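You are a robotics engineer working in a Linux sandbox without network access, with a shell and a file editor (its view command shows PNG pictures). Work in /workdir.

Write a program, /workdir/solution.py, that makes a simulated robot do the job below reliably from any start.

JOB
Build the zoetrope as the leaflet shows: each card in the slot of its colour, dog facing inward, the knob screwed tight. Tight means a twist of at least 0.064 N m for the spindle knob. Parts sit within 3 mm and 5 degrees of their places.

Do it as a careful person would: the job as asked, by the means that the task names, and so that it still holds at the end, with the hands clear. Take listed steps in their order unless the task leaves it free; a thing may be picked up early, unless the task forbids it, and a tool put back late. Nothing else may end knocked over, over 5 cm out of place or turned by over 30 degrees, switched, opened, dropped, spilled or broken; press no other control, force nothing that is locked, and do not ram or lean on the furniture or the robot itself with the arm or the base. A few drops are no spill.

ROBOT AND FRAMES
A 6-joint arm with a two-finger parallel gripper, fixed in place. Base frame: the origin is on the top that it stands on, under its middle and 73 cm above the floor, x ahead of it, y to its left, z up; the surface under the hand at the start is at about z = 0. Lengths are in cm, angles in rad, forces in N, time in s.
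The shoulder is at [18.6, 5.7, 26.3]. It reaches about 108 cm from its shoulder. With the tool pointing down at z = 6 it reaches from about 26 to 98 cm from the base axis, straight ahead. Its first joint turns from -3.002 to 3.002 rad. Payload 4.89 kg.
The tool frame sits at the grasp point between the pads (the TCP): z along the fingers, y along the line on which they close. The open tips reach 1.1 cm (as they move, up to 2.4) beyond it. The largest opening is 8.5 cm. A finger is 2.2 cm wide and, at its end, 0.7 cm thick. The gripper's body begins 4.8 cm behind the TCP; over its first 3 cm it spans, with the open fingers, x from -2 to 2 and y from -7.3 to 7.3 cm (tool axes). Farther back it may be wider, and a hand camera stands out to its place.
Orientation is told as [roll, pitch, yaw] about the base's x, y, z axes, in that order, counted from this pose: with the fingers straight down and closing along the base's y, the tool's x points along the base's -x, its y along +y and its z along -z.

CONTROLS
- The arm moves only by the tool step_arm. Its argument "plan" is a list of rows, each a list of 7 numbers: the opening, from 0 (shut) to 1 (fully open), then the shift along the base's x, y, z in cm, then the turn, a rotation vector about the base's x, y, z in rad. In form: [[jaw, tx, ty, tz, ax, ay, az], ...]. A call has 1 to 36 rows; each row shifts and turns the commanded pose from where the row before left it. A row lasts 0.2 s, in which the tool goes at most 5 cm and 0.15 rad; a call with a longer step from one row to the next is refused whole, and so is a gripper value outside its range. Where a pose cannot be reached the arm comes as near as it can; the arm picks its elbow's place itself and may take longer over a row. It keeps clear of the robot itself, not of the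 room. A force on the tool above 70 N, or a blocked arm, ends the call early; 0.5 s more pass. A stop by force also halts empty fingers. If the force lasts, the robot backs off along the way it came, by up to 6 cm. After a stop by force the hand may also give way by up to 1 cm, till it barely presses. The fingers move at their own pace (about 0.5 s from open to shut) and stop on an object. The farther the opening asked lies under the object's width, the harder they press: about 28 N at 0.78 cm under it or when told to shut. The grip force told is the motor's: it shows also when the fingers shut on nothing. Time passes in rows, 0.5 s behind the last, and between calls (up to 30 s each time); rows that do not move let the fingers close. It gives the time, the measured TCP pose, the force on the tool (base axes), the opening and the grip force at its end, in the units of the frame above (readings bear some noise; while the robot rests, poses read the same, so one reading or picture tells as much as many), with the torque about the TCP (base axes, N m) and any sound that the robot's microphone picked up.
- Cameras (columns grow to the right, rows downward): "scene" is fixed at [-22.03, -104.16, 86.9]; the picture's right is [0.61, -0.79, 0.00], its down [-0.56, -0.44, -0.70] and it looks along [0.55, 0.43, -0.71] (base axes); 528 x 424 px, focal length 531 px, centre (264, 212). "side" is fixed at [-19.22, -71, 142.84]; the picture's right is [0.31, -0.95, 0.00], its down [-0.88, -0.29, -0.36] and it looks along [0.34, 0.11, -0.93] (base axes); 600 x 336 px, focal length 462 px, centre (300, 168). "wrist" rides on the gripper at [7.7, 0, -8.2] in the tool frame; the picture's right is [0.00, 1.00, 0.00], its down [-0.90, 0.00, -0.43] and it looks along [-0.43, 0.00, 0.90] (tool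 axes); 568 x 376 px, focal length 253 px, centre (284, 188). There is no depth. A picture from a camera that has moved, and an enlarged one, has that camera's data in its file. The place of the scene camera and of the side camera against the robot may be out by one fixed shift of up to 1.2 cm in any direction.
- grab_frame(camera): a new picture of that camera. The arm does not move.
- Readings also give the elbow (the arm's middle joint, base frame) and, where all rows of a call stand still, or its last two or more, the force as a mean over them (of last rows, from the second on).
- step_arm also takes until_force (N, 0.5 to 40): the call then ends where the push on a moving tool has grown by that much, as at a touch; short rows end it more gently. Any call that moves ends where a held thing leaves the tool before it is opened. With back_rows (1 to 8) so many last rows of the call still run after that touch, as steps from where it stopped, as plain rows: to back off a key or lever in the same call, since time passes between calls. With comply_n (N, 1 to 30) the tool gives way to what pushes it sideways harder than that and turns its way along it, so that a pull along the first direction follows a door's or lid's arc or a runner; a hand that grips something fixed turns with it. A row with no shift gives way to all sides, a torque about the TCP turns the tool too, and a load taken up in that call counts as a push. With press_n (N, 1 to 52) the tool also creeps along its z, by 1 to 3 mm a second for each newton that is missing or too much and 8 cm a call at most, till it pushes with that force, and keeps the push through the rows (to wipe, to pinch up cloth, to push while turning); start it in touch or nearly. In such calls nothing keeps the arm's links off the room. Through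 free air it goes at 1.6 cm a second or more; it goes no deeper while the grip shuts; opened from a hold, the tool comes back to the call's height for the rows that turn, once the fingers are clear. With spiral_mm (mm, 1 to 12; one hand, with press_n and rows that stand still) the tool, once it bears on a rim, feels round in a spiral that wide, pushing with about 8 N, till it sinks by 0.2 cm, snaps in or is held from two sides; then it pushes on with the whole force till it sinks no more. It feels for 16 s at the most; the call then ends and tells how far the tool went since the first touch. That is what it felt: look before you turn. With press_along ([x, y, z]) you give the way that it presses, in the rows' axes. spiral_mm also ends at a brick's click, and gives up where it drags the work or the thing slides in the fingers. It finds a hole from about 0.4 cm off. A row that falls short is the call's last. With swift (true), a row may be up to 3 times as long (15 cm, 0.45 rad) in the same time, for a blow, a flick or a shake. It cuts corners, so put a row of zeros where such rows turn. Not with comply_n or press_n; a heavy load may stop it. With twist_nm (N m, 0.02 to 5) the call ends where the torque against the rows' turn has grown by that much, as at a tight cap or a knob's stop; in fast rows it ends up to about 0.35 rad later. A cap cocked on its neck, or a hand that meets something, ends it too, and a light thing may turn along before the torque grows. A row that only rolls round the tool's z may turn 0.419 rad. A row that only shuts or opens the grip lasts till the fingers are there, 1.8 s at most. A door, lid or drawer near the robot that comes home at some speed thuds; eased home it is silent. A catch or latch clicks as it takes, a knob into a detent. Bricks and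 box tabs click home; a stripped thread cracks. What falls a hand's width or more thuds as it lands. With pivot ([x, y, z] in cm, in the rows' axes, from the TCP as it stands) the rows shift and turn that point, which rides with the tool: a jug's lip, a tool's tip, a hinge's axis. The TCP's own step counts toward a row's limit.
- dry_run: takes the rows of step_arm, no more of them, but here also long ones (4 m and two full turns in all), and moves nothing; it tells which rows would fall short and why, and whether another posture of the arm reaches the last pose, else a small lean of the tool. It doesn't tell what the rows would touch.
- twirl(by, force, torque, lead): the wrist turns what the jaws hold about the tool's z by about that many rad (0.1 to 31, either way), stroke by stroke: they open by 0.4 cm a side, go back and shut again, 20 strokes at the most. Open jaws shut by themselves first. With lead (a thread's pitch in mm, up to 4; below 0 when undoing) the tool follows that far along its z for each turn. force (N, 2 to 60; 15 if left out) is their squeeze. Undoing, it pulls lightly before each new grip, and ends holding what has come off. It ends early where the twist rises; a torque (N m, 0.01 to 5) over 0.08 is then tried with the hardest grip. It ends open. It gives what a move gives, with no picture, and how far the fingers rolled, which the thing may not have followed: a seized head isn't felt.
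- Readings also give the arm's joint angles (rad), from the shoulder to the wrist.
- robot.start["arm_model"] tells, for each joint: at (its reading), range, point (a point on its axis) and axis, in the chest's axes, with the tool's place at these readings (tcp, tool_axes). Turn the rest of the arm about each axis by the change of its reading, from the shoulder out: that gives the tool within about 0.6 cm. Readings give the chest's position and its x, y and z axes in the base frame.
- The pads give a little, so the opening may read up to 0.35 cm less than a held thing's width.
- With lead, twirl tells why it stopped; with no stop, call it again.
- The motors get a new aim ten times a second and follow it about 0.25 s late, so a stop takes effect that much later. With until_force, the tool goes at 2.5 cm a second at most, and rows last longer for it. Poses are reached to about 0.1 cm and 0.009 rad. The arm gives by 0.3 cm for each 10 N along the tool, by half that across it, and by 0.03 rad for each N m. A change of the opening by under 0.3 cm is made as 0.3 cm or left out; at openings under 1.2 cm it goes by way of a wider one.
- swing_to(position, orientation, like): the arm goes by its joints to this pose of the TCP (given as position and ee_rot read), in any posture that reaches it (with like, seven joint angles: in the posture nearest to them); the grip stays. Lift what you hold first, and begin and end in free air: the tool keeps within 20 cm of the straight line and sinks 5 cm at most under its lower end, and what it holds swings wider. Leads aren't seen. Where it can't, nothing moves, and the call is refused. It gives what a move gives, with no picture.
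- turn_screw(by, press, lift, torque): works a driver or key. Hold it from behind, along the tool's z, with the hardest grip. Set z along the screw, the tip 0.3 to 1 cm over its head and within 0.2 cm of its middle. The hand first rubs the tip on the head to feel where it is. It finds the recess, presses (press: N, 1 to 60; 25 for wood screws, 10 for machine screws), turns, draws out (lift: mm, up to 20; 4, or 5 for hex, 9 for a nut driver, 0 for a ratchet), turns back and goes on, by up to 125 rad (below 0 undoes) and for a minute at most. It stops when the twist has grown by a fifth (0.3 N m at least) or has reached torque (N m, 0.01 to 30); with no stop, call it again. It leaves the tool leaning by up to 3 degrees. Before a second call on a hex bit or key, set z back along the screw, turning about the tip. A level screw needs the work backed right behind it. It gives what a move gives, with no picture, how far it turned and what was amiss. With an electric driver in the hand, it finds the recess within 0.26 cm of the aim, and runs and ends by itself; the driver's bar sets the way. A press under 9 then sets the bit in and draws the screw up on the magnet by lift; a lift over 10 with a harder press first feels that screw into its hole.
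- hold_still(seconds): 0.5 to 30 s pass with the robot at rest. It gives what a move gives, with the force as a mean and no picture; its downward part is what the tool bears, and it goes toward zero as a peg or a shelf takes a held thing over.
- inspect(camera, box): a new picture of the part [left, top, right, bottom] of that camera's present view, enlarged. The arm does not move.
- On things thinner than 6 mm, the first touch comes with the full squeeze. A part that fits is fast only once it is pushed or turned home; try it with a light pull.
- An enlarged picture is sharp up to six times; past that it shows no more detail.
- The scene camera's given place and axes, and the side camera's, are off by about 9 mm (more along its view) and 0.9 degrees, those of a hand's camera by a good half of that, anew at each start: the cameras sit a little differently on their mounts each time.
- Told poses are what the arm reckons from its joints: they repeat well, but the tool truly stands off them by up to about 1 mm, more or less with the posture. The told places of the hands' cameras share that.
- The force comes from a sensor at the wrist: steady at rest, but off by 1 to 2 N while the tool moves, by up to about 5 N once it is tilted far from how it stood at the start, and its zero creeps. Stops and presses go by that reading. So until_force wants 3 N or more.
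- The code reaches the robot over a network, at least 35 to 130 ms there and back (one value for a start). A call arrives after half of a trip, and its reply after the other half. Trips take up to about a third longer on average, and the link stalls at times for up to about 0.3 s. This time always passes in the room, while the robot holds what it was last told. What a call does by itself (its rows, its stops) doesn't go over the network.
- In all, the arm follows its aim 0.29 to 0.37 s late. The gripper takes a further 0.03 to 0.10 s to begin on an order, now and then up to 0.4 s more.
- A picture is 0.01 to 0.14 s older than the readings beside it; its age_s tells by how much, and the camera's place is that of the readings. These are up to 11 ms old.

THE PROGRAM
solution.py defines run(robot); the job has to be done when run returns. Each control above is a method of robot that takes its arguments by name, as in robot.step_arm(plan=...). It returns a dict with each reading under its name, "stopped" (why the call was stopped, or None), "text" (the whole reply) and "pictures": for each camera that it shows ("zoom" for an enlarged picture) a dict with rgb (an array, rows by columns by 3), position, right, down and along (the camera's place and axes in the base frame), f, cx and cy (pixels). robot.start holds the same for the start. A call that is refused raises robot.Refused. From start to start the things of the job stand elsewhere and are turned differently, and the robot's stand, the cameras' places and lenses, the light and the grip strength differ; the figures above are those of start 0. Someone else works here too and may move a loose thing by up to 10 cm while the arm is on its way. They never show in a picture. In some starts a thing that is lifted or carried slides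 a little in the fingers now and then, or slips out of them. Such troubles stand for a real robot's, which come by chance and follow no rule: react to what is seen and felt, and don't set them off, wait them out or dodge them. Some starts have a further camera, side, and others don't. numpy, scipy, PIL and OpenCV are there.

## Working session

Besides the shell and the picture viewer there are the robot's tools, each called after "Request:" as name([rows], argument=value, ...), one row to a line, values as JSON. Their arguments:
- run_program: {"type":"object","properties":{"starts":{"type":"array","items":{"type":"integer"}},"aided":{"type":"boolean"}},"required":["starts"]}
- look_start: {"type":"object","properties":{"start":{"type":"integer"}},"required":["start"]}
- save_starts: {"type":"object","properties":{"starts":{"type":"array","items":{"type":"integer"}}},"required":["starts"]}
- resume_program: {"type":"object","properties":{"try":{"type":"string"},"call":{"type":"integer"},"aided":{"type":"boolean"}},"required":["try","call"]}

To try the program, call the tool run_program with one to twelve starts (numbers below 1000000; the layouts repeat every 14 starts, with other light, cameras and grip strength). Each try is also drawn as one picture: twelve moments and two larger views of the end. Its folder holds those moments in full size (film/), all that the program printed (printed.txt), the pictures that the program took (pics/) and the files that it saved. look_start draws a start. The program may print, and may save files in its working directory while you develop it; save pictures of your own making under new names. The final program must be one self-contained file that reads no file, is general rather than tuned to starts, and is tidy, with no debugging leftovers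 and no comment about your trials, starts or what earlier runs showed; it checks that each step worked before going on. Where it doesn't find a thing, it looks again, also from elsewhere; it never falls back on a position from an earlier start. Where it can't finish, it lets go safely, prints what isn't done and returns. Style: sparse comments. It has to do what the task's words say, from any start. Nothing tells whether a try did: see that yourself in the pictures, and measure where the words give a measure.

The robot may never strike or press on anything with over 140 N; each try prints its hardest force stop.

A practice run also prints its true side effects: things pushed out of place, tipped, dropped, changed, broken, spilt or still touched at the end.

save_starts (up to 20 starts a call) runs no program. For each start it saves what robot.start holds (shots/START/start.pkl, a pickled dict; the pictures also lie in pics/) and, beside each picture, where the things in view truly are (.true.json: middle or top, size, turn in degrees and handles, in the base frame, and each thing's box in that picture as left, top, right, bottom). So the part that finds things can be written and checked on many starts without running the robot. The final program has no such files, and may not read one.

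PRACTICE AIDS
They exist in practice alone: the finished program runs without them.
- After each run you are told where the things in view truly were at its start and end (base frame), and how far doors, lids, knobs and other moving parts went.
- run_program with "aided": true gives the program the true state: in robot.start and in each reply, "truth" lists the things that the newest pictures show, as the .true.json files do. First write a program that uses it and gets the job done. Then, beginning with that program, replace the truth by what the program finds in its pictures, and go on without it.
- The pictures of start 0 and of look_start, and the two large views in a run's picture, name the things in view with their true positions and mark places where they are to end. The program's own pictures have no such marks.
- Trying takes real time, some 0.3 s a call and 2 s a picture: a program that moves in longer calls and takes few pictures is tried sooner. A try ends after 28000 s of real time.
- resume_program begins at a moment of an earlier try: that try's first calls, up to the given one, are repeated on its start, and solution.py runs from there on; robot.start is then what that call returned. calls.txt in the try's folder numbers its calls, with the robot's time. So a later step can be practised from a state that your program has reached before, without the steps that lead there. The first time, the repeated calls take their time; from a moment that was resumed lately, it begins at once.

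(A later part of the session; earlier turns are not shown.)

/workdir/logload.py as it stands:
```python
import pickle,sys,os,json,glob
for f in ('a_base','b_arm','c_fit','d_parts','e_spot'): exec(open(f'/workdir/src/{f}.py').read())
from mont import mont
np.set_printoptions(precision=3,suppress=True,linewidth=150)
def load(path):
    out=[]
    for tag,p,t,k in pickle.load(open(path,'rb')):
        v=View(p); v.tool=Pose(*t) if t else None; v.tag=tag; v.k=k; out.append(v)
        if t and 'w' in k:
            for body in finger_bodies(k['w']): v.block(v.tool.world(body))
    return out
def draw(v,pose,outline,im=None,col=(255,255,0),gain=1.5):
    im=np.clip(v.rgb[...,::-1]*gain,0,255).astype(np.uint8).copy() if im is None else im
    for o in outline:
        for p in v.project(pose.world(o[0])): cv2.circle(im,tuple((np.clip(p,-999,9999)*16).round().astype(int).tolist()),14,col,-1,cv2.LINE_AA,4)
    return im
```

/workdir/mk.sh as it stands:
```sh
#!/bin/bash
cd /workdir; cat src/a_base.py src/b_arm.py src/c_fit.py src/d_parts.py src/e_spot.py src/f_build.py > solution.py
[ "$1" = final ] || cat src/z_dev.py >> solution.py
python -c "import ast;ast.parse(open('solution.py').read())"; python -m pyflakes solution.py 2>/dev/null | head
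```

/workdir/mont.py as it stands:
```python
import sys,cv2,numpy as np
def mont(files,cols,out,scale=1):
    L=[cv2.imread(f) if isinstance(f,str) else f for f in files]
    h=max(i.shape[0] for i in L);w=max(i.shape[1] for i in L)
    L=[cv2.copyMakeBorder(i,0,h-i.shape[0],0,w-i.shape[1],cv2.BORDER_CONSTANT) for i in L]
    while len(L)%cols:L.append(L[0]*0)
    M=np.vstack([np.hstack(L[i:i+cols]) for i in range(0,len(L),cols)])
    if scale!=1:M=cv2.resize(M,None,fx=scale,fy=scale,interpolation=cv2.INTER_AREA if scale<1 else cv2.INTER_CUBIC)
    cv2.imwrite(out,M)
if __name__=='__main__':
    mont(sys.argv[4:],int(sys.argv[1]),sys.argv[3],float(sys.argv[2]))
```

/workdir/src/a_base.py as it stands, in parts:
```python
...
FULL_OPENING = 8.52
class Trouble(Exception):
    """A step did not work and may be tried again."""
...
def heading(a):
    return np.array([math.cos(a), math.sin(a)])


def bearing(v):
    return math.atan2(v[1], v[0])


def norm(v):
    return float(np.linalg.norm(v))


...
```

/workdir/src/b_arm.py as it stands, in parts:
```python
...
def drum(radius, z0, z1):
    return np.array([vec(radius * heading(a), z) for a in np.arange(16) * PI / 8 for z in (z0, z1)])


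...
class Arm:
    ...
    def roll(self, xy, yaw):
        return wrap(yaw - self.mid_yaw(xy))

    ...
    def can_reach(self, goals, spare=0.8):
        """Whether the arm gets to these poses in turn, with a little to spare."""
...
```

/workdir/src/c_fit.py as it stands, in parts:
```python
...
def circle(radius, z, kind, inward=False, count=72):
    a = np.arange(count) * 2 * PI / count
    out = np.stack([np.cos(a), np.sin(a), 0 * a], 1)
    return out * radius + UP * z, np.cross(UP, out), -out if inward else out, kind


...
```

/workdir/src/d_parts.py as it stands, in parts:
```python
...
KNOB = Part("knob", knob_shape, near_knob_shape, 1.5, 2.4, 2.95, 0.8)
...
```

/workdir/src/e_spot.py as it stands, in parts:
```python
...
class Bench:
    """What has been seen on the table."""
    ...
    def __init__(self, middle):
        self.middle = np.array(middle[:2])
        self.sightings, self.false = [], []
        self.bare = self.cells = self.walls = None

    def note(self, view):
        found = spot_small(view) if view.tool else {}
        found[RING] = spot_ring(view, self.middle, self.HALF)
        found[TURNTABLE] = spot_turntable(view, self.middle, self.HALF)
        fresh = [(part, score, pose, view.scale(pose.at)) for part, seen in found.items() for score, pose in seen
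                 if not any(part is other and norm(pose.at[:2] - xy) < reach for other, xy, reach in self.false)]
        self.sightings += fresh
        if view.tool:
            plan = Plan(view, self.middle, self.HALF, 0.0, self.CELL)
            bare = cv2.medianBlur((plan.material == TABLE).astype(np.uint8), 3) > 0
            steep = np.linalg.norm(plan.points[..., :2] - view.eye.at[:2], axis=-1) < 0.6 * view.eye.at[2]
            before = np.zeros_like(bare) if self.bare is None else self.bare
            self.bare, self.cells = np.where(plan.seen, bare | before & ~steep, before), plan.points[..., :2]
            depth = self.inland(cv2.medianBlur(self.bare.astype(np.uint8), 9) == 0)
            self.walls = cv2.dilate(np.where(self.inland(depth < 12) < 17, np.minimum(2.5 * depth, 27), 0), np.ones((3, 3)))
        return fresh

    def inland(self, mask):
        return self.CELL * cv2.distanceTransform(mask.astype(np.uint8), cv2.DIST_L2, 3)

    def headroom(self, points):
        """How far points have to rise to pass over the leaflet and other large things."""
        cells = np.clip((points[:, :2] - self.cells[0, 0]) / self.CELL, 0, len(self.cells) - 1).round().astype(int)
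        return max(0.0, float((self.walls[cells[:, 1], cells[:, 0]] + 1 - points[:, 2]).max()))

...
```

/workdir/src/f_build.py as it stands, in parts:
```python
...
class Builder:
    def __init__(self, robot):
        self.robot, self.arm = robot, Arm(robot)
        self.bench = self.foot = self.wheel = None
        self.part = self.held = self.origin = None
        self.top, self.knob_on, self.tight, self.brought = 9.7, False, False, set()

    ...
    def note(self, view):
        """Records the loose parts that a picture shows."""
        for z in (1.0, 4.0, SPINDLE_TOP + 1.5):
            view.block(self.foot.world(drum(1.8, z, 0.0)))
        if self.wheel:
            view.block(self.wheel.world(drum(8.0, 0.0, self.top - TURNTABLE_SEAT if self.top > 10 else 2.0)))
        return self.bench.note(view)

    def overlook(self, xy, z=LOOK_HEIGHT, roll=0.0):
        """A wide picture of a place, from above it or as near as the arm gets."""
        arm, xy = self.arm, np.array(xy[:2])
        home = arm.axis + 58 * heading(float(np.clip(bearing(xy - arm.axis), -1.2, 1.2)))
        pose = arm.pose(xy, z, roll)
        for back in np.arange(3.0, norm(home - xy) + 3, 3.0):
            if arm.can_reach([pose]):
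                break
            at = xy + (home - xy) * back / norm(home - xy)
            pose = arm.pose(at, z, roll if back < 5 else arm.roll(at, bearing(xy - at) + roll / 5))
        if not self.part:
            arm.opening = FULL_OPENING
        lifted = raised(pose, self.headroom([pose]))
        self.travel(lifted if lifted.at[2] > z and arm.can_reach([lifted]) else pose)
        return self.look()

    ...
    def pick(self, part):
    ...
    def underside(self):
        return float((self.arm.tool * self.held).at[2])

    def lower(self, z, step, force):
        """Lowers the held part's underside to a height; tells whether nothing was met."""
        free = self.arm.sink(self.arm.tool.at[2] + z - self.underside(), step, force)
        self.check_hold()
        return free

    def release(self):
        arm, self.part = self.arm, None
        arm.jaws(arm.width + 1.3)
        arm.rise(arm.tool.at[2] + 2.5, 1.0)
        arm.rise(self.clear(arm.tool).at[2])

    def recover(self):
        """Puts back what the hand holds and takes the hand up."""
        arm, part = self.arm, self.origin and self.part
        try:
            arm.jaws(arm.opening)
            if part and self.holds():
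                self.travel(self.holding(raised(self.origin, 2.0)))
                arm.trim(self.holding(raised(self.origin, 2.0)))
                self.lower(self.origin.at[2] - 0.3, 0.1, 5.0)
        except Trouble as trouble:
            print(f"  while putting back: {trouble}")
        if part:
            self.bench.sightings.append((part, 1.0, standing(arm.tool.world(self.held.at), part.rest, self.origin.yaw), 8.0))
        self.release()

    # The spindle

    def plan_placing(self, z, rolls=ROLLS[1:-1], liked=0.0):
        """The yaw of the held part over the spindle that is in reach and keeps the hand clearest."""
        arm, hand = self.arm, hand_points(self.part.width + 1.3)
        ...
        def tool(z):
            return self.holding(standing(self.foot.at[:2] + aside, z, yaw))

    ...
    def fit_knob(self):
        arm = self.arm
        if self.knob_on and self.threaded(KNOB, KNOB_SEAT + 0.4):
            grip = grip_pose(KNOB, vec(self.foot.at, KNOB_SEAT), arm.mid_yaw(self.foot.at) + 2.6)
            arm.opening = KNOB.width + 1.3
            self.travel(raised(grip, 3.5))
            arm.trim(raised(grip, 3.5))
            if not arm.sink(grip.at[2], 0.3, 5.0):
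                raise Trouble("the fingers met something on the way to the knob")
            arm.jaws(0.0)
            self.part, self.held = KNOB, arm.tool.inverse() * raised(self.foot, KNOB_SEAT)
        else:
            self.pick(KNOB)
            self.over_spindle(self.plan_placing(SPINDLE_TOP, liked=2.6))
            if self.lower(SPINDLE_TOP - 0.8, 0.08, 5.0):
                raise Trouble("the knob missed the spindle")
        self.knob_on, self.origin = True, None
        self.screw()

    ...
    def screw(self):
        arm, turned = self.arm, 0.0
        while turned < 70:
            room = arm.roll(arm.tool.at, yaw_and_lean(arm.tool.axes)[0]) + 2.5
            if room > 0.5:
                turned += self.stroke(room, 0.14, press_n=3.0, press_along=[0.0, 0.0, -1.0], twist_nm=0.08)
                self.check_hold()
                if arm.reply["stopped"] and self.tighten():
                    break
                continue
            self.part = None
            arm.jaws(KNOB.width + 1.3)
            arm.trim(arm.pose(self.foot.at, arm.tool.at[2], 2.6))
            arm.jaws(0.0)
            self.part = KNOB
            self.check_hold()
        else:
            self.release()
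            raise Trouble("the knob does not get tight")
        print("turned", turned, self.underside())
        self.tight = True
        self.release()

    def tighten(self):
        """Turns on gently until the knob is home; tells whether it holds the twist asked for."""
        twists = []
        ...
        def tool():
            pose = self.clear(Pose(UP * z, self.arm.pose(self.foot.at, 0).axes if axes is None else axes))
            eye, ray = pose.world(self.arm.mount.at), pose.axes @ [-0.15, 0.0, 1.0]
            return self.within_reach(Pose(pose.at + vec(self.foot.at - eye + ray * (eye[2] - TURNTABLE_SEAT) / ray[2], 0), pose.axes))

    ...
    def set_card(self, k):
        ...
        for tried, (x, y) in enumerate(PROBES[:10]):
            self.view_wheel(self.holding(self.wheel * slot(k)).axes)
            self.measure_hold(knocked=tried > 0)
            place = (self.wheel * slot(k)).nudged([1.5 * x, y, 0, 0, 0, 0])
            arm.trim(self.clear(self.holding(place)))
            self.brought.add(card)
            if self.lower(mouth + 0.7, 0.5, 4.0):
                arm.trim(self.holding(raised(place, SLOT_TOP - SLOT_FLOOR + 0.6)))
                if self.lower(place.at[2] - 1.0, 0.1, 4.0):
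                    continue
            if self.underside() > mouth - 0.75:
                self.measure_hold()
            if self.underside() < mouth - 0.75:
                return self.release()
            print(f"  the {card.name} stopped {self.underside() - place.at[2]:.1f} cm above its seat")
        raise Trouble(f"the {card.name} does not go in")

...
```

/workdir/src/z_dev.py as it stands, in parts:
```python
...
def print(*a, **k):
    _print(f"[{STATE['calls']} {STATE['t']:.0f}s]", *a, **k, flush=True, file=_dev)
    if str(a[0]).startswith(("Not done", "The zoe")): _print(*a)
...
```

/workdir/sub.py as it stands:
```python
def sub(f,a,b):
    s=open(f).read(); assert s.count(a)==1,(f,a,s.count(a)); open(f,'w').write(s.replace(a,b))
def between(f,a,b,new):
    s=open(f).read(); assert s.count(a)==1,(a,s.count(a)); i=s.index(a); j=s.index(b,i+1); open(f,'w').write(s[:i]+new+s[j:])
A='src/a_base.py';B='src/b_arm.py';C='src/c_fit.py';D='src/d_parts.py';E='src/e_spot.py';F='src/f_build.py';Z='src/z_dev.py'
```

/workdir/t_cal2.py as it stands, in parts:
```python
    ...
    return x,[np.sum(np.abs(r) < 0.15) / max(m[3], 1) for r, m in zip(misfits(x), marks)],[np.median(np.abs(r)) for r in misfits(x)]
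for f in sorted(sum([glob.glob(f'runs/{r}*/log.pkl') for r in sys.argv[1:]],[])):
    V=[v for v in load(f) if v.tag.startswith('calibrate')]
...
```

View /tmp/a.png

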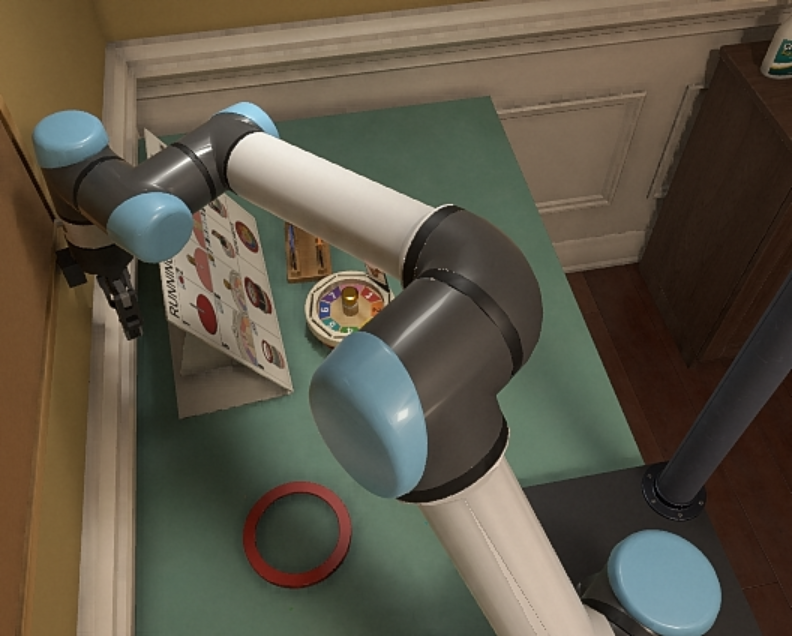

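```bash
cd /workdir; cat > t_edge.py <<'EOF'
from logload import *
ims=[];seen=set()
for f in sorted(sum([glob.glob(f'runs/{r}*/log.pkl') for r in sys.argv[1:]],[]))[::-1]:
    n=int(f.split('start')[1].split('/')[0])
    if n%14 in seen: continue
    V=load(f); S=[v for v in V if v.tag.startswith('overlook/survey')][:4]
    if len(S)<4: continue
    seen.add(n%14)
    b=Bench(S[0].tool.at)
    for v in S: b.note(v)
    m=cv2.medianBlur(b.bare.astype(np.uint8),9)
    k,lab,st,_=cv2.connectedComponentsWithStats(m)
    big=np.isin(lab,[i for i in range(1,k) if st[i,4]>300])
    hull=cv2.convexHull(b.cells[big].astype(np.float32))
    d=lambda p: cv2.pointPolygonTest(hull,(float(p[0]),float(p[1])),True)
    T={}
    for v in V[:40]:
        for t in v.k['truth'] or []: T.setdefault(t['name'],[]).append(round(d(t['centre'])))
    print(n,{k.split()[-1]:min(v) for k,v in T.items()}, 'min hand',round(min(d(v.tool.at) for v in V)), round(d((63.4,-49)),1) if n==34 else '')
    im=np.dstack([b.bare*120,b.bare*200,b.walls*9]).astype(np.uint8).copy()
    cv2.polylines(im,[((hull[:,0]-b.cells[0,0])/b.CELL).astype(np.int32)],True,(255,255,255))
    for v in V: cv2.circle(im,tuple(((v.tool.at[:2]-b.cells[0,0])/b.CELL).astype(int).tolist()),1,(255,0,255),-1)
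    cv2.putText(im,str(n),(4,14),0,0.5,(255,255,255)); ims.append(im)
mont(ims,5,'/tmp/a.png')
EOF
python t_edge.py 019 024 025 026
```

```text
49 {'foot': 29, 'card': 34, 'turntable': 17, 'ring': 18, 'collar': 29, 'washer': 26, 'knob': 23, 'block': 27, 'rack': 36} min hand 18 
34 {'foot': 38, 'card': 29, 'turntable': 24, 'ring': 24, 'collar': 27, 'washer': 26, 'knob': 22, 'leaflet': 14, 'rack': 32, 'block': 27} min hand 22 5.3
53 {'foot': 27, 'card': 26, 'turntable': 17, 'ring': 18, 'collar': 27, 'washer': 21, 'knob': 38, 'block': 21, 'rack': 29} min hand 14 
52 {'foot': 33, 'card': 30, 'turntable': 17, 'ring': 20, 'collar': 29, 'washer': 31, 'knob': 30, 'leaflet': 12, 'rack': 34, 'block': 32} min hand 16 
50 {'foot': 27, 'card': 27, 'turntable': 21, 'ring': 21, 'collar': 19, 'washer': 27, 'knob': 39, 'block': 27, 'rack': 32} min hand 13 
46 {'foot': 40, 'card': 25, 'turntable': 17, 'ring': 12, 'collar': 27, 'washer': 25, 'knob': 27, 'rack': 29, 'leaflet': 12, 'block': 25} min hand 12 
42 {'foot': 38, 'card': 24, 'turntable': 18, 'ring': 21, 'collar': 28, 'washer': 32, 'knob': 26, 'leaflet': 11, 'rack': 27, 'block': 33} min hand 19 
41 {'foot': 36, 'card': 28, 'turntable': 21, 'ring': 25, 'collar': 30, 'washer': 27, 'knob': 29, 'block': 29, 'rack': 31, 'leaflet': 12} min hand 24 
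29 {'foot': 40, 'card': 28, 'turntable': 21, 'ring': 18, 'collar': 24, 'washer': 29, 'knob': 26, 'rack': 33, 'block': 30, 'leaflet': 10} min hand 18 
26 {'foot': 29, 'card': 29, 'turntable': 16, 'ring': 17, 'collar': 21, 'washer': 29, 'knob': 32, 'block': 34, 'rack': 36} min hand 17 
19 {'foot': 31, 'card': 29, 'turntable': 19, 'ring': 25, 'collar': 31, 'washer': 31, 'knob': 32, 'block': 37, 'rack': 32} min hand 19 
37 {'foot': 34, 'card': 26, 'turntable': 20, 'ring': 26, 'collar': 34, 'washer': 29, 'knob': 27, 'block': 29, 'rack': 35} min hand 20 
31 {'foot': 23, 'card': 29, 'turntable': 23, 'ring': 18, 'collar': 23, 'washer': 23, 'knob': 35, 'block': 31, 'leaflet': 12, 'rack': 32} min hand 11 
30 {'foot': 34, 'card': 28, 'turntable': 19, 'ring': 18, 'collar': 33, 'washer': 17, 'knob': 33, 'block': 18, 'rack': 32, 'leaflet': 12} min hand 17 
```

View /tmp/a.png

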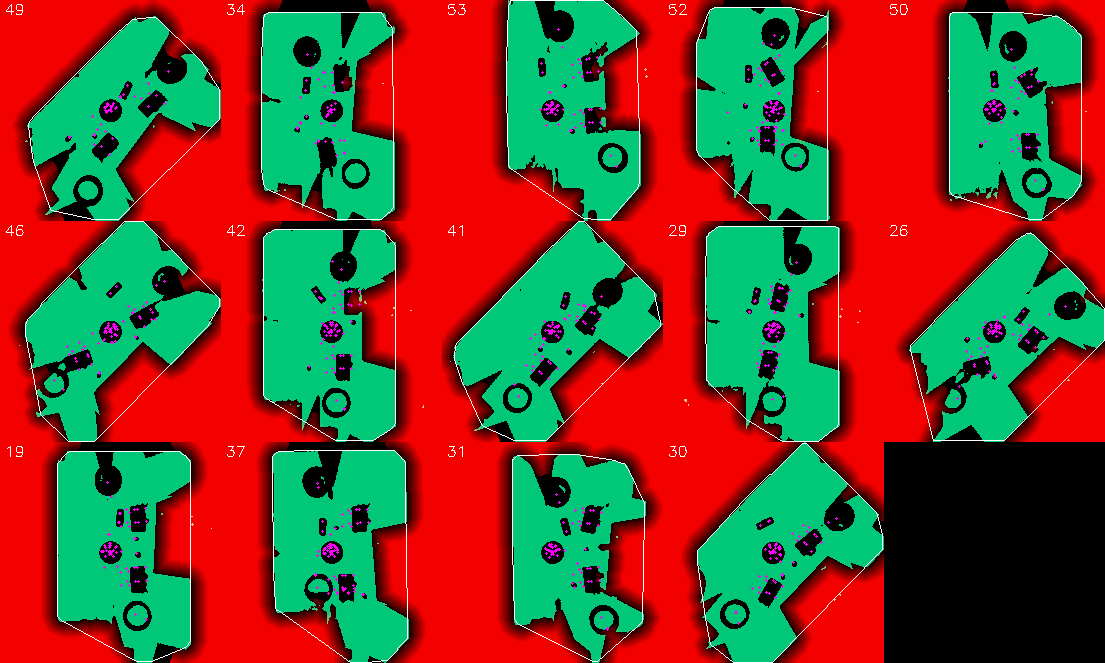

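```bash
cd /workdir; python - <<'EOF'
from sub import *
between(F,'''        arm, xy = self.arm, np.array(xy[:2])
        home =''','''        if not self.part:
            arm.opening = FULL_OPENING''','''        arm, xy = self.arm, np.array(xy[:2])
        start = self.bench.inward(xy) if self.bench else xy
        home = arm.axis + 58 * heading(float(np.clip(bearing(start - arm.axis), -1.2, 1.2)))
        for at in np.linspace(start, home, 2 + int(norm(home - start) / 3)):
            pose = arm.pose(at, z, roll if norm(at - xy) < 5 else arm.roll(at, bearing(xy - at) + roll / 5))
            if arm.can_reach([pose]):
                break
''')
sub(E,"self.bare = self.cells = self.walls = None","self.bare = self.cells = self.walls = self.outline = None")
sub(E,'''            depth = self.inland(cv2.medianBlur(self.bare.astype(np.uint8), 9) == 0)
''','''            table = cv2.medianBlur(self.bare.astype(np.uint8), 9)
            _, labels, sizes, _ = cv2.connectedComponentsWithStats(table)
            wide = self.cells[(table > 0) & (sizes[labels, cv2.CC_STAT_AREA] > 300)]
            self.outline = cv2.convexHull(np.vstack([wide, self.middle + drum(20, 0, 0)[:, :2]]).astype(np.float32))
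            depth = self.inland(table == 0)
''')
sub(E,'''    def headroom(self, points):''','''    def inward(self, xy):
        """A point, drawn toward the foot until the hand over it is clear of walls at the table's edge."""
        if self.outline is None:
            return xy
        way = np.linspace(xy, self.middle, 2 + int(norm(xy - self.middle)))
        return next(p for p in way if cv2.pointPolygonTest(self.outline, tuple(p), True) > 14)

    def headroom(self, points):''')
sub(F,'''                if self.lower(place.at[2] - 1.0, 0.1, 4.0):
                    continue''','''                if self.lower(mouth - 0.85, 0.1, 7.0) and self.lower(place.at[2] - 1.0, 0.1, 4.0):
                    continue''')
sub(F,"self.top, self.knob_on, self.tight, self.brought = 9.7, False, False, set()","self.top, self.brought = 9.7, set()\n        self.knob_on, self.turned, self.tight = False, 0.0, False")
sub(F,'''        arm, turned = self.arm, 0.0
        while turned < 70:
''','''        arm, limit = self.arm, self.turned + 70
        while self.turned < limit:
''')
sub(F,"                turned += self.stroke","                self.turned += self.stroke")
sub(F,'''        else:
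            self.release()
            raise Trouble("the knob does not get tight")
        print("turned", turned, self.underside())
        self.tight = True
''','''        else:
            raise Trouble("the knob does not get tight")
        print("turned", self.turned, self.underside())
        if self.turned < 20:
            raise Trouble("the knob binds before it is home")
        self.tight = True
''')
sub(F,'''            self.pick(KNOB)
''','''            self.turned = 0.0
            self.pick(KNOB)
''')
EOF
./mk.sh; cat > tr.py <<'EOF'
EOF
rm tr.py
```

```text
(no output)
```

Request:
run_program(starts=[54,55,56,57,58,59,60,61,62,63,64,65], aided=true)

```text
start 54: the program ran to its end; ended at 1103 s after 865 calls; force stops 0; side effects: none; picture: runs/028_start54/film.png
truly, at the start (base frame, cm): zoetrope foot middle [50.8, -31.4, 4.1], turned -49.0 degrees; picture card middle [44.1, -14.5, 5.5], turned -14.0 degrees; picture card middle [67.8, -25.0, 5.5], turned -50.0 degrees; picture card middle [37.6, -7.7, 5.5], turned -14.0 degrees; picture card middle [76.8, -27.8, 5.5], turned -50.0 degrees; picture card middle [36.3, -12.5, 5.5], turned -14.0 degrees; picture card middle [71.7, -21.7, 5.5], turned -50.0 degrees; picture card middle [73.0, -31.1, 5.5], turned -50.0 degrees; picture card middle [45.3, -9.7, 5.5], turned -14.0 degrees; slotted turntable middle [94.5, -46.1, 1.4], turned 64.0 degrees; rim ring middle [25.9, 7.9, 0.7], turned -79.0 degrees; bearing collar middle [34.9, -26.9, 0.9], turned -1.0 degrees; nylon washer middle [65.4, -38.7, 2.3], turned 127.0 degrees; nylon washer middle [68.8, -43.1, 2.3], turned 127.0 degrees; spindle knob middle [50.9, -5.3, 1.2], turned 123.0 degrees; card rack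 middle [40.8, -11.1, 1.5], turned -14.0 degrees
truly, at the end (base frame, cm): zoetrope foot middle [50.8, -31.4, 4.1], turned -59.0 degrees; picture card middle [46.5, -26.2, 8.6], turned 40.0 degrees; picture card middle [63.3, -28.4, 0.2], turned -50.0 degrees; picture card middle [37.6, -7.7, 5.5], turned -14.0 degrees; picture card middle [76.8, -27.8, 5.5], turned -50.0 degrees; picture card middle [36.3, -12.5, 5.5], turned -15.0 degrees; picture card middle [71.6, -21.7, 5.5], turned -50.0 degrees; picture card middle [73.0, -31.1, 5.5], turned -50.0 degrees; picture card middle [45.3, -9.7, 5.5], turned -14.0 degrees; slotted turntable middle [50.8, -31.4, 5.5], turned 40.0 degrees; rim ring middle [25.9, 7.9, 0.7], turned -79.0 degrees; nylon washer middle [50.8, -31.4, 7.1], turned 113.0 degrees; spindle knob middle [50.8, -31.4, 8.5], turned -43.0 degrees; peg block middle [67.1, -40.9, 1.3], turned -53.0 degrees; card rack middle [72.3, -26.4, 1.5], turned -50.0 degrees; card rack middle [40.8, -11.1, 1.5], turned -14.0 degrees
Not done: the orange card, the yellow card, the green card, the teal card, the blue card, the purple card, the pink card, the ring

start 55: the program ran to its end; ended at 288 s after 579 calls; force stops 0; side effects: none; picture: runs/028_start55/film.png
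truly, at the start (base frame, cm): zoetrope foot middle [64.4, -28.7, 4.1], turned -179.0 degrees; picture card middle [59.7, -10.0, 5.5], turned -50.0 degrees; picture card middle [80.8, -33.6, 5.5], turned -51.0 degrees; picture card middle [58.4, -0.6, 5.5], turned -50.0 degrees; picture card middle [89.7, -36.7, 5.5], turned -51.0 degrees; picture card middle [54.6, -3.8, 5.5], turned -50.0 degrees; picture card middle [84.7, -30.5, 5.5], turned -51.0 degrees; picture card middle [85.8, -39.8, 5.5], turned -51.0 degrees; picture card middle [63.5, -6.8, 5.5], turned -50.0 degrees; slotted turntable middle [96.4, -51.4, 1.4], turned -137.0 degrees; rim ring middle [44.0, 10.4, 0.7], turned -41.0 degrees; bearing collar middle [57.5, -18.8, 0.9], turned -140.0 degrees; nylon washer middle [71.3, -44.1, 2.3], turned 105.0 degrees; nylon washer middle [72.7, -49.5, 2.3], turned 105.0 degrees; spindle knob middle [74.1, -17.4, 1.2], turned 41.0 degrees; card rack middle [59.1, -5.3, 1.5], turned -50.0 degrees
truly, at the end (base frame, cm): zoetrope foot middle [64.5, -28.8, 4.1], turned -179.0 degrees; picture card middle [59.7, -10.0, 5.5], turned -50.0 degrees; picture card middle [80.8, -33.6, 5.5], turned -51.0 degrees; picture card middle [58.4, -0.6, 5.5], turned -50.0 degrees; picture card middle [89.7, -36.7, 5.5], turned -51.0 degrees; picture card middle [54.6, -3.8, 5.5], turned -50.0 degrees; picture card middle [84.7, -30.5, 5.5], turned -51.0 degrees; picture card middle [85.8, -39.8, 5.5], turned -51.0 degrees; picture card middle [63.5, -6.8, 5.5], turned -50.0 degrees; slotted turntable middle [104.3, -47.6, 1.4], turned -138.0 degrees; rim ring middle [44.0, 10.4, 0.7], turned -41.0 degrees; bearing collar middle [64.5, -28.8, 2.9], turned -104.0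 degrees; nylon washer middle [64.5, -28.7, 4.0], turned 120.0 degrees; nylon washer middle [72.7, -49.5, 2.3], turned 105.0 degrees; spindle knob middle [74.1, -17.4, 1.2], turned 41.0 degrees; peg block middle [72.0, -46.8, 1.3], turned -75.0 degrees
Not done: the turntable, the second washer, the knob, the red card, the orange card, the yellow card, the green card, the teal card, the blue card, the purple card, the pink card, the ring

start 56: the program ran to its end; ended at 1100 s after 775 calls; force stops 0; side effects: none; picture: runs/028_start56/film.png
truly, at the start (base frame, cm): zoetrope foot middle [30.5, -55.3, 4.1], turned 112.0 degrees; picture card middle [34.9, -38.5, 5.5], turned -89.0 degrees; picture card middle [39.6, -68.7, 5.5], turned -90.0 degrees; picture card middle [39.7, -30.4, 5.5], turned -89.0 degrees; picture card middle [44.6, -76.7, 5.5], turned -90.0 degrees; picture card middle [34.7, -30.5, 5.5], turned -89.0 degrees; picture card middle [44.6, -68.7, 5.5], turned -90.0 degrees; picture card middle [39.6, -76.7, 5.5], turned -90.0 degrees; picture card middle [39.9, -38.4, 5.5], turned -89.0 degrees; slotted turntable middle [37.5, -93.0, 1.4], turned 8.0 degrees; rim ring middle [33.5, -13.5, 0.7], turned 114.0 degrees; bearing collar middle [17.6, -33.8, 0.9], turned -31.0 degrees; nylon washer middle [24.6, -74.5, 2.3], turned 55.0 degrees; nylon washer middle [21.4, -79.1, 2.3], turned 55.0 degrees; spindle knob middle [42.9, -60.7, 1.2], turned -108.0 degrees; card rack middle [37.3, -34.5, 1.5], turned -89.0 degrees
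truly, at the end (base frame, cm): zoetrope foot middle [30.5, -55.3, 4.1], turned 105.0 degrees; picture card middle [30.2, -48.5, 8.6], turned 2.0 degrees; picture card middle [35.1, -50.3, 8.6], turned -43.0 degrees; picture card middle [37.2, -55.0, 8.6], turned -88.0 degrees; picture card middle [35.5, -59.9, 8.6], turned -133.0 degrees; picture card middle [30.8, -62.1, 8.6], turned -178.0 degrees; picture card middle [25.9, -60.2, 8.6], turned 137.0 degrees; picture card middle [23.7, -55.5, 8.6], turned 92.0 degrees; picture card middle [25.5, -50.7, 8.6], turned 47.0 degrees; slotted turntable middle [30.5, -55.3, 5.5], turned 2.0 degrees; rim ring middle [30.5, -55.2, 12.3], turned 94.0 degrees; nylon washer middle [30.5, -55.2, 3.9], turned 87.0 degrees; nylon washer middle [30.5, -55.3, 7.0], turned 91.0 degrees; spindle knob middle [30.5, -55.3, 8.5], turned 23.0 degrees; card rack middle [42.1, -72.7, 1.5], turned -90.0 degrees; leaflet middle [58.1, -58.7, 13.3], turned -91.0 degrees
The zoetrope is built.

start 57: the program ran to its end; ended at 1107 s after 820 calls; force stops 0; side effects: none; picture: runs/028_start57/film.png
truly, at the start (base frame, cm): zoetrope foot middle [29.4, -48.2, 4.1], turned -11.0 degrees; picture card middle [24.7, -33.7, 5.5], turned -78.0 degrees; picture card middle [29.6, -64.4, 5.5], turned -77.0 degrees; picture card middle [27.9, -24.9, 5.5], turned -78.0 degrees; picture card middle [36.2, -71.0, 5.5], turned -77.0 degrees; picture card middle [23.0, -25.9, 5.5], turned -78.0 degrees; picture card middle [34.4, -63.2, 5.5], turned -77.0 degrees; picture card middle [31.4, -72.2, 5.5], turned -77.0 degrees; picture card middle [29.6, -32.7, 5.5], turned -78.0 degrees; slotted turntable middle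 [43.8, -89.9, 1.4], turned -118.0 degrees; rim ring middle [28.8, -7.1, 0.7], turned 178.0 degrees; bearing collar middle [45.5, -57.6, 0.9], turned -47.0 degrees; nylon washer middle [18.6, -66.2, 2.3], turned 102.0 degrees; nylon washer middle [19.8, -71.7, 2.3], turned 102.0 degrees; spindle knob middle [15.2, -59.5, 1.2], turned -63.0 degrees; peg block middle [19.2, -69.0, 1.3], turned -78.0 degrees
truly, at the end (base frame, cm): zoetrope foot middle [29.4, -48.2, 4.1], turned -14.0 degrees; picture card middle [36.0, -49.9, 8.6], turned -104.0 degrees; picture card middle [32.9, -54.1, 8.6], turned -149.0 degrees; picture card middle [27.8, -54.9, 8.6], turned 166.0 degrees; picture card middle [23.6, -51.8, 8.6], turned 121.0 degrees; picture card middle [22.9, -46.6, 8.6], turned 76.0 degrees; picture card middle [25.9, -42.4, 8.6], turned 31.0 degrees; picture card middle [31.1, -41.7, 8.6], turned -14.0 degrees; picture card middle [35.2, -44.8, 8.6], turned -59.0 degrees; slotted turntable middle [29.4, -48.3, 5.5], turned -104.0 degrees; rim ring middle [29.4, -48.2, 12.3], turned -157.0 degrees; nylon washer middle [29.4, -48.2, 3.9], turned 127.0 degrees; nylon washer middle [29.4, -48.2, 7.0], turned 129.0 degrees; spindle knob middle [29.4, -48.2, 8.5], turned 96.0 degrees; card rack middle [32.9, -67.7, 1.5], turned -77.0 degrees; peg block middle [19.2, -69.0, 1.3], turned -78.0 degrees
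The zoetrope is built.

start 58: the program ran to its end; ended at 1026 s after 709 calls; force stops 0; side effects: none; picture: runs/028_start58/film.png
truly, at the start (base frame, cm): zoetrope foot middle [51.8, -19.1, 4.1], turned -39.0 degrees; picture card middle [49.6, -0.8, 5.5], turned -59.0 degrees; picture card middle [68.0, -24.5, 5.5], turned -39.0 degrees; picture card middle [49.8, 8.6, 5.5], turned -59.0 degrees; picture card middle [77.4, -25.7, 5.5], turned -39.0 degrees; picture card middle [45.5, 6.1, 5.5], turned -59.0 degrees; picture card middle [71.1, -20.6, 5.5], turned -39.0 degrees; picture card middle [74.2, -29.6, 5.5], turned -39.0 degrees; picture card middle [53.9, 1.8, 5.5], turned -59.0 degrees; slotted turntable middle [90.3, -39.2, 1.4], turned 166.0 degrees; rim ring middle [29.2, 17.0, 0.7], turned 136.0 degrees; bearing collar middle [57.4, -5.3, 0.9], turned -129.0 degrees; nylon washer middle [44.4, -35.2, 2.3], turned 154.0 degrees; nylon washer middle [49.4, -37.6, 2.3], turned 154.0 degrees; spindle knob middle [63.8, -13.0, 1.2], turned 37.0 degrees; card rack middle [49.7, 3.9, 1.5], turned -59.0 degrees
truly, at the end (base frame, cm): zoetrope foot middle [51.8, -19.1, 4.1], turned -44.0 degrees; picture card middle [48.0, -24.8, 8.6], turned 147.0 degrees; picture card middle [45.1, -20.5, 8.6], turned 102.0 degrees; picture card middle [46.0, -15.4, 8.6], turned 57.0 degrees; picture card middle [50.3, -12.4, 8.6], turned 12.0 degrees; picture card middle [55.4, -13.5, 8.6], turned -33.0 degrees; picture card middle [58.4, -17.7, 8.6], turned -78.0 degrees; picture card middle [57.4, -22.9, 8.6], turned -123.0 degrees; picture card middle [53.1, -25.8, 8.6], turned -168.0 degrees; slotted turntable middle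 [51.7, -19.1, 5.5], turned 147.0 degrees; rim ring middle [51.7, -19.1, 12.3], turned 112.0 degrees; nylon washer middle [51.7, -19.1, 3.9], turned 153.0 degrees; nylon washer middle [51.7, -19.1, 7.0], turned 149.0 degrees; spindle knob middle [51.8, -19.1, 8.5], turned 132.0 degrees; peg block middle [46.9, -36.4, 1.3], turned -26.0 degrees; card rack middle [72.7, -25.0, 1.5], turned -40.0 degrees
The zoetrope is built.

start 59: the program ran to its end; ended at 1021 s after 743 calls; force stops 0; side effects: none; picture: runs/028_start59/film.png
truly, at the start (base frame, cm): zoetrope foot middle [12.8, -57.1, 4.1], turned 100.0 degrees; picture card middle [32.7, -44.8, 5.5], turned -97.0 degrees; picture card middle [32.0, -72.7, 5.5], turned -77.0 degrees; picture card middle [38.6, -37.4, 5.5], turned -97.0 degrees; picture card middle [38.7, -79.3, 5.5], turned -77.0 degrees; picture card middle [33.6, -36.8, 5.5], turned -97.0 degrees; picture card middle [36.9, -71.6, 5.5], turned -77.0 degrees; picture card middle [33.8, -80.5, 5.5], turned -77.0 degrees; picture card middle [37.7, -45.4, 5.5], turned -97.0 degrees; slotted turntable middle [15.7, -91.9, 1.4], turned 37.0 degrees; rim ring middle [42.8, -17.2, 0.7], turned 55.0 degrees; bearing collar middle [32.7, -58.7, 0.9], turned -113.0 degrees; nylon washer middle [21.3, -69.5, 2.3], turned 75.0 degrees; nylon washer middle [19.8, -74.9, 2.3], turned 75.0 degrees; spindle knob middle [25.0, -38.0, 1.2], turned -55.0 degrees; leaflet middle [55.9, -52.4, 13.3], turned -85.0 degrees
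truly, at the end (base frame, cm): zoetrope foot middle [12.9, -57.1, 4.1], turned 93.0 degrees; picture card middle [10.2, -50.8, 8.6], turned 24.0 degrees; picture card middle [15.4, -50.7, 8.6], turned -21.0 degrees; picture card middle [19.1, -54.3, 8.6], turned -66.0 degrees; picture card middle [19.2, -59.5, 8.6], turned -111.0 degrees; picture card middle [15.7, -63.3, 8.6], turned -156.0 degrees; picture card middle [10.5, -63.4, 8.6], turned 159.0 degrees; picture card middle [6.7, -59.7, 8.6], turned 114.0 degrees; picture card middle [6.5, -54.6, 8.6], turned 69.0 degrees; slotted turntable middle [12.9, -57.1, 5.5], turned 24.0 degrees; rim ring middle [13.0, -57.1, 12.3], turned -15.0 degrees; bearing collar middle [12.8, -57.1, 2.9], turned -157.0 degrees; nylon washer middle [12.8, -57.1, 3.9], turned 53.0 degrees; nylon washer middle [12.9, -57.1, 7.0], turned 59.0 degrees; spindle knob middle [12.9, -57.1, 8.5], turned 20.0 degrees; peg block middle [20.6, -72.2, 1.3], turned -105.0 degrees
The zoetrope is built.

start 60: the program ran to its end; ended at 1104 s after 765 calls; force stops 0; side effects: none; picture: runs/028_start60/film.png
truly, at the start (base frame, cm): zoetrope foot middle [56.7, -14.7, 4.1], turned -78.0 degrees; picture card middle [40.8, -1.5, 5.5], turned -21.0 degrees; picture card middle [71.3, -23.8, 5.5], turned -29.0 degrees; picture card middle [35.0, 6.0, 5.5], turned -21.0 degrees; picture card middle [80.7, -23.3, 5.5], turned -29.0 degrees; picture card middle [33.3, 1.3, 5.5], turned -21.0 degrees; picture card middle [73.7, -19.4, 5.5], turned -29.0 degrees; picture card middle [78.3, -27.7, 5.5], turned -29.0 degrees; picture card middle [42.5, 3.2, 5.5], turned -21.0 degrees; slotted turntable middle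 [89.4, -44.3, 1.4], turned -74.0 degrees; rim ring middle [23.7, 15.5, 0.7], turned 52.0 degrees; bearing collar middle [71.9, -11.2, 0.9], turned -49.0 degrees; nylon washer middle [56.8, -37.2, 2.3], turned 135.0 degrees; nylon washer middle [60.8, -41.1, 2.3], turned 135.0 degrees; spindle knob middle [50.0, 10.5, 1.2], turned 114.0 degrees; leaflet middle [68.1, 12.9, 13.3], turned -46.0 degrees
truly, at the end (base frame, cm): zoetrope foot middle [56.6, -14.6, 4.1], turned -81.0 degrees; picture card middle [62.2, -10.9, 8.6], turned -56.0 degrees; picture card middle [63.3, -16.0, 8.6], turned -101.0 degrees; picture card middle [60.4, -20.3, 8.6], turned -146.0 degrees; picture card middle [55.3, -21.3, 8.6], turned 168.0 degrees; picture card middle [51.0, -18.4, 8.6], turned 124.0 degrees; picture card middle [49.9, -13.3, 8.6], turned 79.0 degrees; picture card middle [52.8, -9.0, 8.6], turned 34.0 degrees; picture card middle [57.9, -8.0, 8.6], turned -11.0 degrees; slotted turntable middle [56.6, -14.6, 5.5], turned -56.0 degrees; rim ring middle [56.6, -14.7, 12.3], turned 67.0 degrees; bearing collar middle [56.6, -14.7, 2.9], turned -128.0 degrees; nylon washer middle [56.6, -14.7, 3.9], turned 149.0 degrees; nylon washer middle [56.6, -14.6, 7.0], turned 168.0 degrees; spindle knob middle [56.6, -14.6, 8.5], turned -132.0 degrees; card rack middle [76.0, -23.5, 1.5], turned -30.0 degrees
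The zoetrope is built.

start 61: the program ran to its end; ended at 758 s after 584 calls; force stops 0; side effects: none; picture: runs/028_start61/film.png
truly, at the start (base frame, cm): zoetrope foot middle [16.0, -54.8, 4.1], turned -55.0 degrees; picture card middle [29.3, -42.8, 5.5], turned -93.0 degrees; picture card middle [29.9, -70.2, 5.5], turned -93.0 degrees; picture card middle [34.7, -35.1, 5.5], turned -93.0 degrees; picture card middle [34.5, -78.4, 5.5], turned -93.0 degrees; picture card middle [29.7, -34.8, 5.5], turned -93.0 degrees; picture card middle [34.8, -70.4, 5.5], turned -93.0 degrees; picture card middle [29.5, -78.2, 5.5], turned -93.0 degrees; picture card middle [34.3, -43.1, 5.5], turned -93.0 degrees; slotted turntable middle [14.7, -96.6, 1.4], turned -53.0 degrees; rim ring middle [31.8, -17.6, 0.7], turned -143.0 degrees; bearing collar middle [31.0, -62.7, 0.9], turned 107.0 degrees; nylon washer middle [21.4, -72.4, 2.3], turned 93.0 degrees; nylon washer middle [21.7, -78.0, 2.3], turned 93.0 degrees; spindle knob middle [31.7, -53.6, 1.2], turned -14.0 degrees; card rack middle [32.0, -38.9, 1.5], turned -93.0 degrees
truly, at the end (base frame, cm): zoetrope foot middle [15.9, -54.8, 4.1], turned -60.0 degrees; picture card middle [21.7, -51.1, 8.6], turned -58.0 degrees; picture card middle [22.6, -56.2, 8.6], turned -103.0 degrees; picture card middle [34.7, -35.1, 5.5], turned -93.0 degrees; picture card middle [34.4, -78.4, 5.5], turned -92.0 degrees; picture card middle [29.7, -34.8, 5.5], turned -93.0 degrees; picture card middle [34.8, -70.4, 5.5], turned -93.0 degrees; picture card middle [29.4, -78.2, 5.5], turned -92.0 degrees; picture card middle [34.3, -43.1, 5.5], turned -93.0 degrees; slotted turntable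 middle [15.9, -54.7, 5.5], turned -58.0 degrees; rim ring middle [31.8, -17.6, 0.7], turned -143.0 degrees; bearing collar middle [15.9, -54.8, 2.9], turned 90.0 degrees; nylon washer middle [15.9, -54.8, 4.0], turned 60.0 degrees; nylon washer middle [15.9, -54.8, 7.1], turned 134.0 degrees; spindle knob middle [15.9, -54.8, 8.5], turned 80.0 degrees; peg block middle [21.5, -75.2, 1.3], turned -87.0 degrees
Not done: the orange card, the yellow card, the green card, the teal card, the blue card, the purple card, the pink card, the ring

start 62: the program ran to its end; ended at 1050 s after 773 calls; force stops 0; side effects: none; picture: runs/028_start62/film.png
truly, at the start (base frame, cm): zoetrope foot middle [31.0, -61.9, 4.1], turned -16.0 degrees; picture card middle [25.0, -40.2, 5.5], turned -106.0 degrees; picture card middle [34.4, -76.5, 5.5], turned -94.0 degrees; picture card middle [32.1, -34.0, 5.5], turned -106.0 degrees; picture card middle [38.9, -84.8, 5.5], turned -94.0 degrees; picture card middle [27.3, -32.6, 5.5], turned -106.0 degrees; picture card middle [39.4, -76.8, 5.5], turned -94.0 degrees; picture card middle [33.9, -84.5, 5.5], turned -94.0 degrees; picture card middle [29.8, -41.6, 5.5], turned -106.0 degrees; slotted turntable middle [16.8, -96.1, 1.4], turned 114.0 degrees; rim ring middle [45.2, -24.9, 0.7], turned -87.0 degrees; bearing collar middle [16.1, -57.8, 0.9], turned -48.0 degrees; nylon washer middle [15.8, -73.8, 2.3], turned 96.0 degrees; nylon washer middle [16.4, -79.4, 2.3], turned 96.0 degrees; spindle knob middle [11.1, -50.8, 1.2], turned 149.0 degrees; card rack middle [28.5, -37.1, 1.5], turned -106.0 degrees
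truly, at the end (base frame, cm): zoetrope foot middle [31.0, -61.9, 4.1], turned -19.0 degrees; picture card middle [25.4, -65.7, 8.6], turned 125.0 degrees; picture card middle [24.2, -60.6, 8.6], turned 80.0 degrees; picture card middle [27.1, -56.2, 8.6], turned 35.0 degrees; picture card middle [32.1, -55.1, 8.6], turned -10.0 degrees; picture card middle [36.5, -58.0, 8.6], turned -55.0 degrees; picture card middle [37.6, -63.1, 8.6], turned -100.0 degrees; picture card middle [34.8, -67.4, 8.6], turned -145.0 degrees; picture card middle [29.8, -68.6, 8.6], turned 170.0 degrees; slotted turntable middle [31.0, -61.8, 5.5], turned 125.0 degrees; rim ring middle [30.9, -61.9, 12.4], turned -121.0 degrees; bearing collar middle [30.9, -61.9, 2.9], turned -38.0 degrees; nylon washer middle [30.9, -61.9, 3.9], turned 107.0 degrees; nylon washer middle [31.0, -61.8, 7.0], turned 108.0 degrees; spindle knob middle [31.0, -61.9, 8.5], turned -47.0 degrees; leaflet middle [54.1, -69.8, 13.3], turned -86.0 degrees
The zoetrope is built.

start 63: the program ran to its end; ended at 1142 s after 817 calls; force stops 0; side effects: none; picture: runs/028_start63/film.png
truly, at the start (base frame, cm): zoetrope foot middle [57.0, -30.3, 4.1], turned 54.0 degrees; picture card middle [54.7, -13.7, 5.5], turned -46.0 degrees; picture card middle [76.4, -33.3, 5.5], turned -43.0 degrees; picture card middle [52.7, -4.5, 5.5], turned -46.0 degrees; picture card middle [85.6, -35.1, 5.5], turned -43.0 degrees; picture card middle [49.2, -8.0, 5.5], turned -46.0 degrees; picture card middle [79.8, -29.6, 5.5], turned -43.0 degrees; picture card middle [82.2, -38.7, 5.5], turned -43.0 degrees; picture card middle [58.3, -10.2, 5.5], turned -46.0 degrees; slotted turntable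 middle [92.6, -53.9, 1.4], turned -22.0 degrees; rim ring middle [43.9, 16.7, 0.7], turned 167.0 degrees; bearing collar middle [47.7, -15.3, 0.9], turned -8.0 degrees; nylon washer middle [64.9, -39.7, 2.3], turned 116.0 degrees; nylon washer middle [67.4, -44.7, 2.3], turned 116.0 degrees; spindle knob middle [32.6, -14.2, 1.2], turned 13.0 degrees; card rack middle [53.7, -9.1, 1.5], turned -46.0 degrees
truly, at the end (base frame, cm): zoetrope foot middle [57.0, -30.2, 4.1], turned 51.0 degrees; picture card middle [60.7, -24.6, 8.6], turned -33.0 degrees; picture card middle [63.7, -28.8, 8.6], turned -78.0 degrees; picture card middle [62.7, -33.9, 8.6], turned -123.0 degrees; picture card middle [58.4, -36.8, 8.6], turned -168.0 degrees; picture card middle [53.3, -35.9, 8.6], turned 147.0 degrees; picture card middle [50.4, -31.6, 8.6], turned 102.0 degrees; picture card middle [51.3, -26.5, 8.6], turned 57.0 degrees; picture card middle [55.6, -23.6, 8.6], turned 12.0 degrees; slotted turntable middle [57.0, -30.2, 5.5], turned -33.0 degrees; rim ring middle [57.0, -30.2, 12.3], turned 107.0 degrees; nylon washer middle [57.0, -30.2, 3.9], turned -67.0 degrees; nylon washer middle [57.0, -30.2, 7.0], turned 112.0 degrees; spindle knob middle [57.0, -30.2, 8.5], turned 168.0 degrees; peg block middle [66.1, -42.2, 1.3], turned -64.0 degrees; card rack middle [81.0, -34.2, 1.5], turned -44.0 degrees
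The zoetrope is built.

start 64: the program ran to its end; ended at 1275 s after 913 calls; force stops 0; side effects: none; picture: runs/028_start64/film.png
truly, at the start (base frame, cm): zoetrope foot middle [11.7, -62.2, 4.1], turned -109.0 degrees; picture card middle [29.5, -45.3, 5.5], turned -92.0 degrees; picture card middle [32.4, -73.0, 5.5], turned -122.0 degrees; picture card middle [34.8, -37.5, 5.5], turned -92.0 degrees; picture card middle [32.5, -82.4, 5.5], turned -122.0 degrees; picture card middle [29.8, -37.3, 5.5], turned -92.0 degrees; picture card middle [36.7, -75.6, 5.5], turned -122.0 degrees; picture card middle [28.2, -79.8, 5.5], turned -122.0 degrees; picture card middle [34.5, -45.5, 5.5], turned -92.0 degrees; slotted turntable middle [22.8, -99.3, 1.4], turned -124.0 degrees; rim ring middle [36.5, -19.6, 0.7], turned 9.0 degrees; bearing collar middle [3.9, -41.8, 0.9], turned 28.0 degrees; nylon washer middle [11.8, -77.7, 2.3], turned 85.0 degrees; nylon washer middle [11.3, -83.3, 2.3], turned 85.0 degrees; spindle knob middle [23.6, -61.1, 1.2], turned 88.0 degrees; leaflet middle [52.8, -54.9, 13.3], turned -94.0 degrees
truly, at the end (base frame, cm): zoetrope foot middle [11.8, -62.2, 4.1], turned -113.0 degrees; picture card middle [16.5, -67.1, 8.6], turned -136.0 degrees; picture card middle [11.7, -69.0, 8.6], turned 179.0 degrees; picture card middle [6.9, -66.9, 8.6], turned 134.0 degrees; picture card middle [5.0, -62.1, 8.6], turned 89.0 degrees; picture card middle [7.0, -57.4, 8.6], turned 44.0 degrees; picture card middle [11.9, -55.4, 8.6], turned -1.0 degrees; picture card middle [16.7, -57.5, 8.6], turned -46.0 degrees; picture card middle [18.5, -62.3, 8.6], turned -91.0 degrees; slotted turntable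 middle [11.8, -62.2, 5.5], turned -136.0 degrees; rim ring middle [11.7, -62.2, 12.3], turned -43.0 degrees; bearing collar middle [11.8, -62.3, 2.9], turned -40.0 degrees; nylon washer middle [11.8, -62.2, 3.9], turned 79.0 degrees; nylon washer middle [11.8, -62.2, 7.0], turned 103.0 degrees; spindle knob middle [11.8, -62.2, 8.5], turned -58.0 degrees; peg block middle [11.5, -80.5, 1.3], turned -95.0 degrees
The zoetrope is built.

start 65: the program ran to its end; ended at 1068 s after 759 calls; force stops 0; side effects: none; picture: runs/028_start65/film.png
truly, at the start (base frame, cm): zoetrope foot middle [18.7, -50.2, 4.1], turned 157.0 degrees; picture card middle [24.3, -33.6, 5.5], turned -91.0 degrees; picture card middle [33.0, -65.3, 5.5], turned -92.0 degrees; picture card middle [29.4, -25.8, 5.5], turned -91.0 degrees; picture card middle [37.8, -73.4, 5.5], turned -92.0 degrees; picture card middle [24.4, -25.6, 5.5], turned -91.0 degrees; picture card middle [38.0, -65.4, 5.5], turned -92.0 degrees; picture card middle [32.8, -73.3, 5.5], turned -92.0 degrees; picture card middle [29.3, -33.8, 5.5], turned -91.0 degrees; slotted turntable middle [10.5, -91.0, 1.4], turned 47.0 degrees; rim ring middle [10.8, -29.1, 0.7], turned 3.0 degrees; bearing collar middle [21.5, -64.3, 0.9], turned 163.0 degrees; nylon washer middle [13.4, -62.7, 2.3], turned 95.0 degrees; nylon washer middle [13.9, -68.2, 2.3], turned 95.0 degrees; spindle knob middle [37.4, -24.8, 1.2], turned -60.0 degrees; peg block middle [13.6, -65.4, 1.3], turned -85.0 degrees
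truly, at the end (base frame, cm): zoetrope foot middle [18.7, -50.2, 4.1], turned 157.0 degrees; picture card middle [25.3, -48.5, 8.6], turned -75.0 degrees; picture card middle [24.7, -53.6, 8.6], turned -120.0 degrees; picture card middle [20.5, -56.7, 8.6], turned -165.0 degrees; picture card middle [15.4, -56.0, 8.6], turned 150.0 degrees; picture card middle [12.3, -52.0, 8.6], turned 105.0 degrees; picture card middle [12.9, -46.9, 8.6], turned 60.0 degrees; picture card middle [17.0, -43.7, 8.6], turned 15.0 degrees; picture card middle [22.2, -44.3, 8.6], turned -30.0 degrees; slotted turntable middle [18.8, -50.2, 5.5], turned -75.0 degrees; rim ring middle [18.9, -50.2, 12.4], turned -74.0 degrees; bearing collar middle [18.8, -50.2, 2.9], turned -160.0 degrees; nylon washer middle [18.7, -50.3, 4.0], turned 112.0 degrees; nylon washer middle [18.8, -50.2, 7.0], turned 119.0 degrees; spindle knob middle [18.7, -50.2, 8.5], turned 135.0 degrees; peg block middle [13.6, -65.4, 1.3], turned -85.0 degrees
The zoetrope is built.
```

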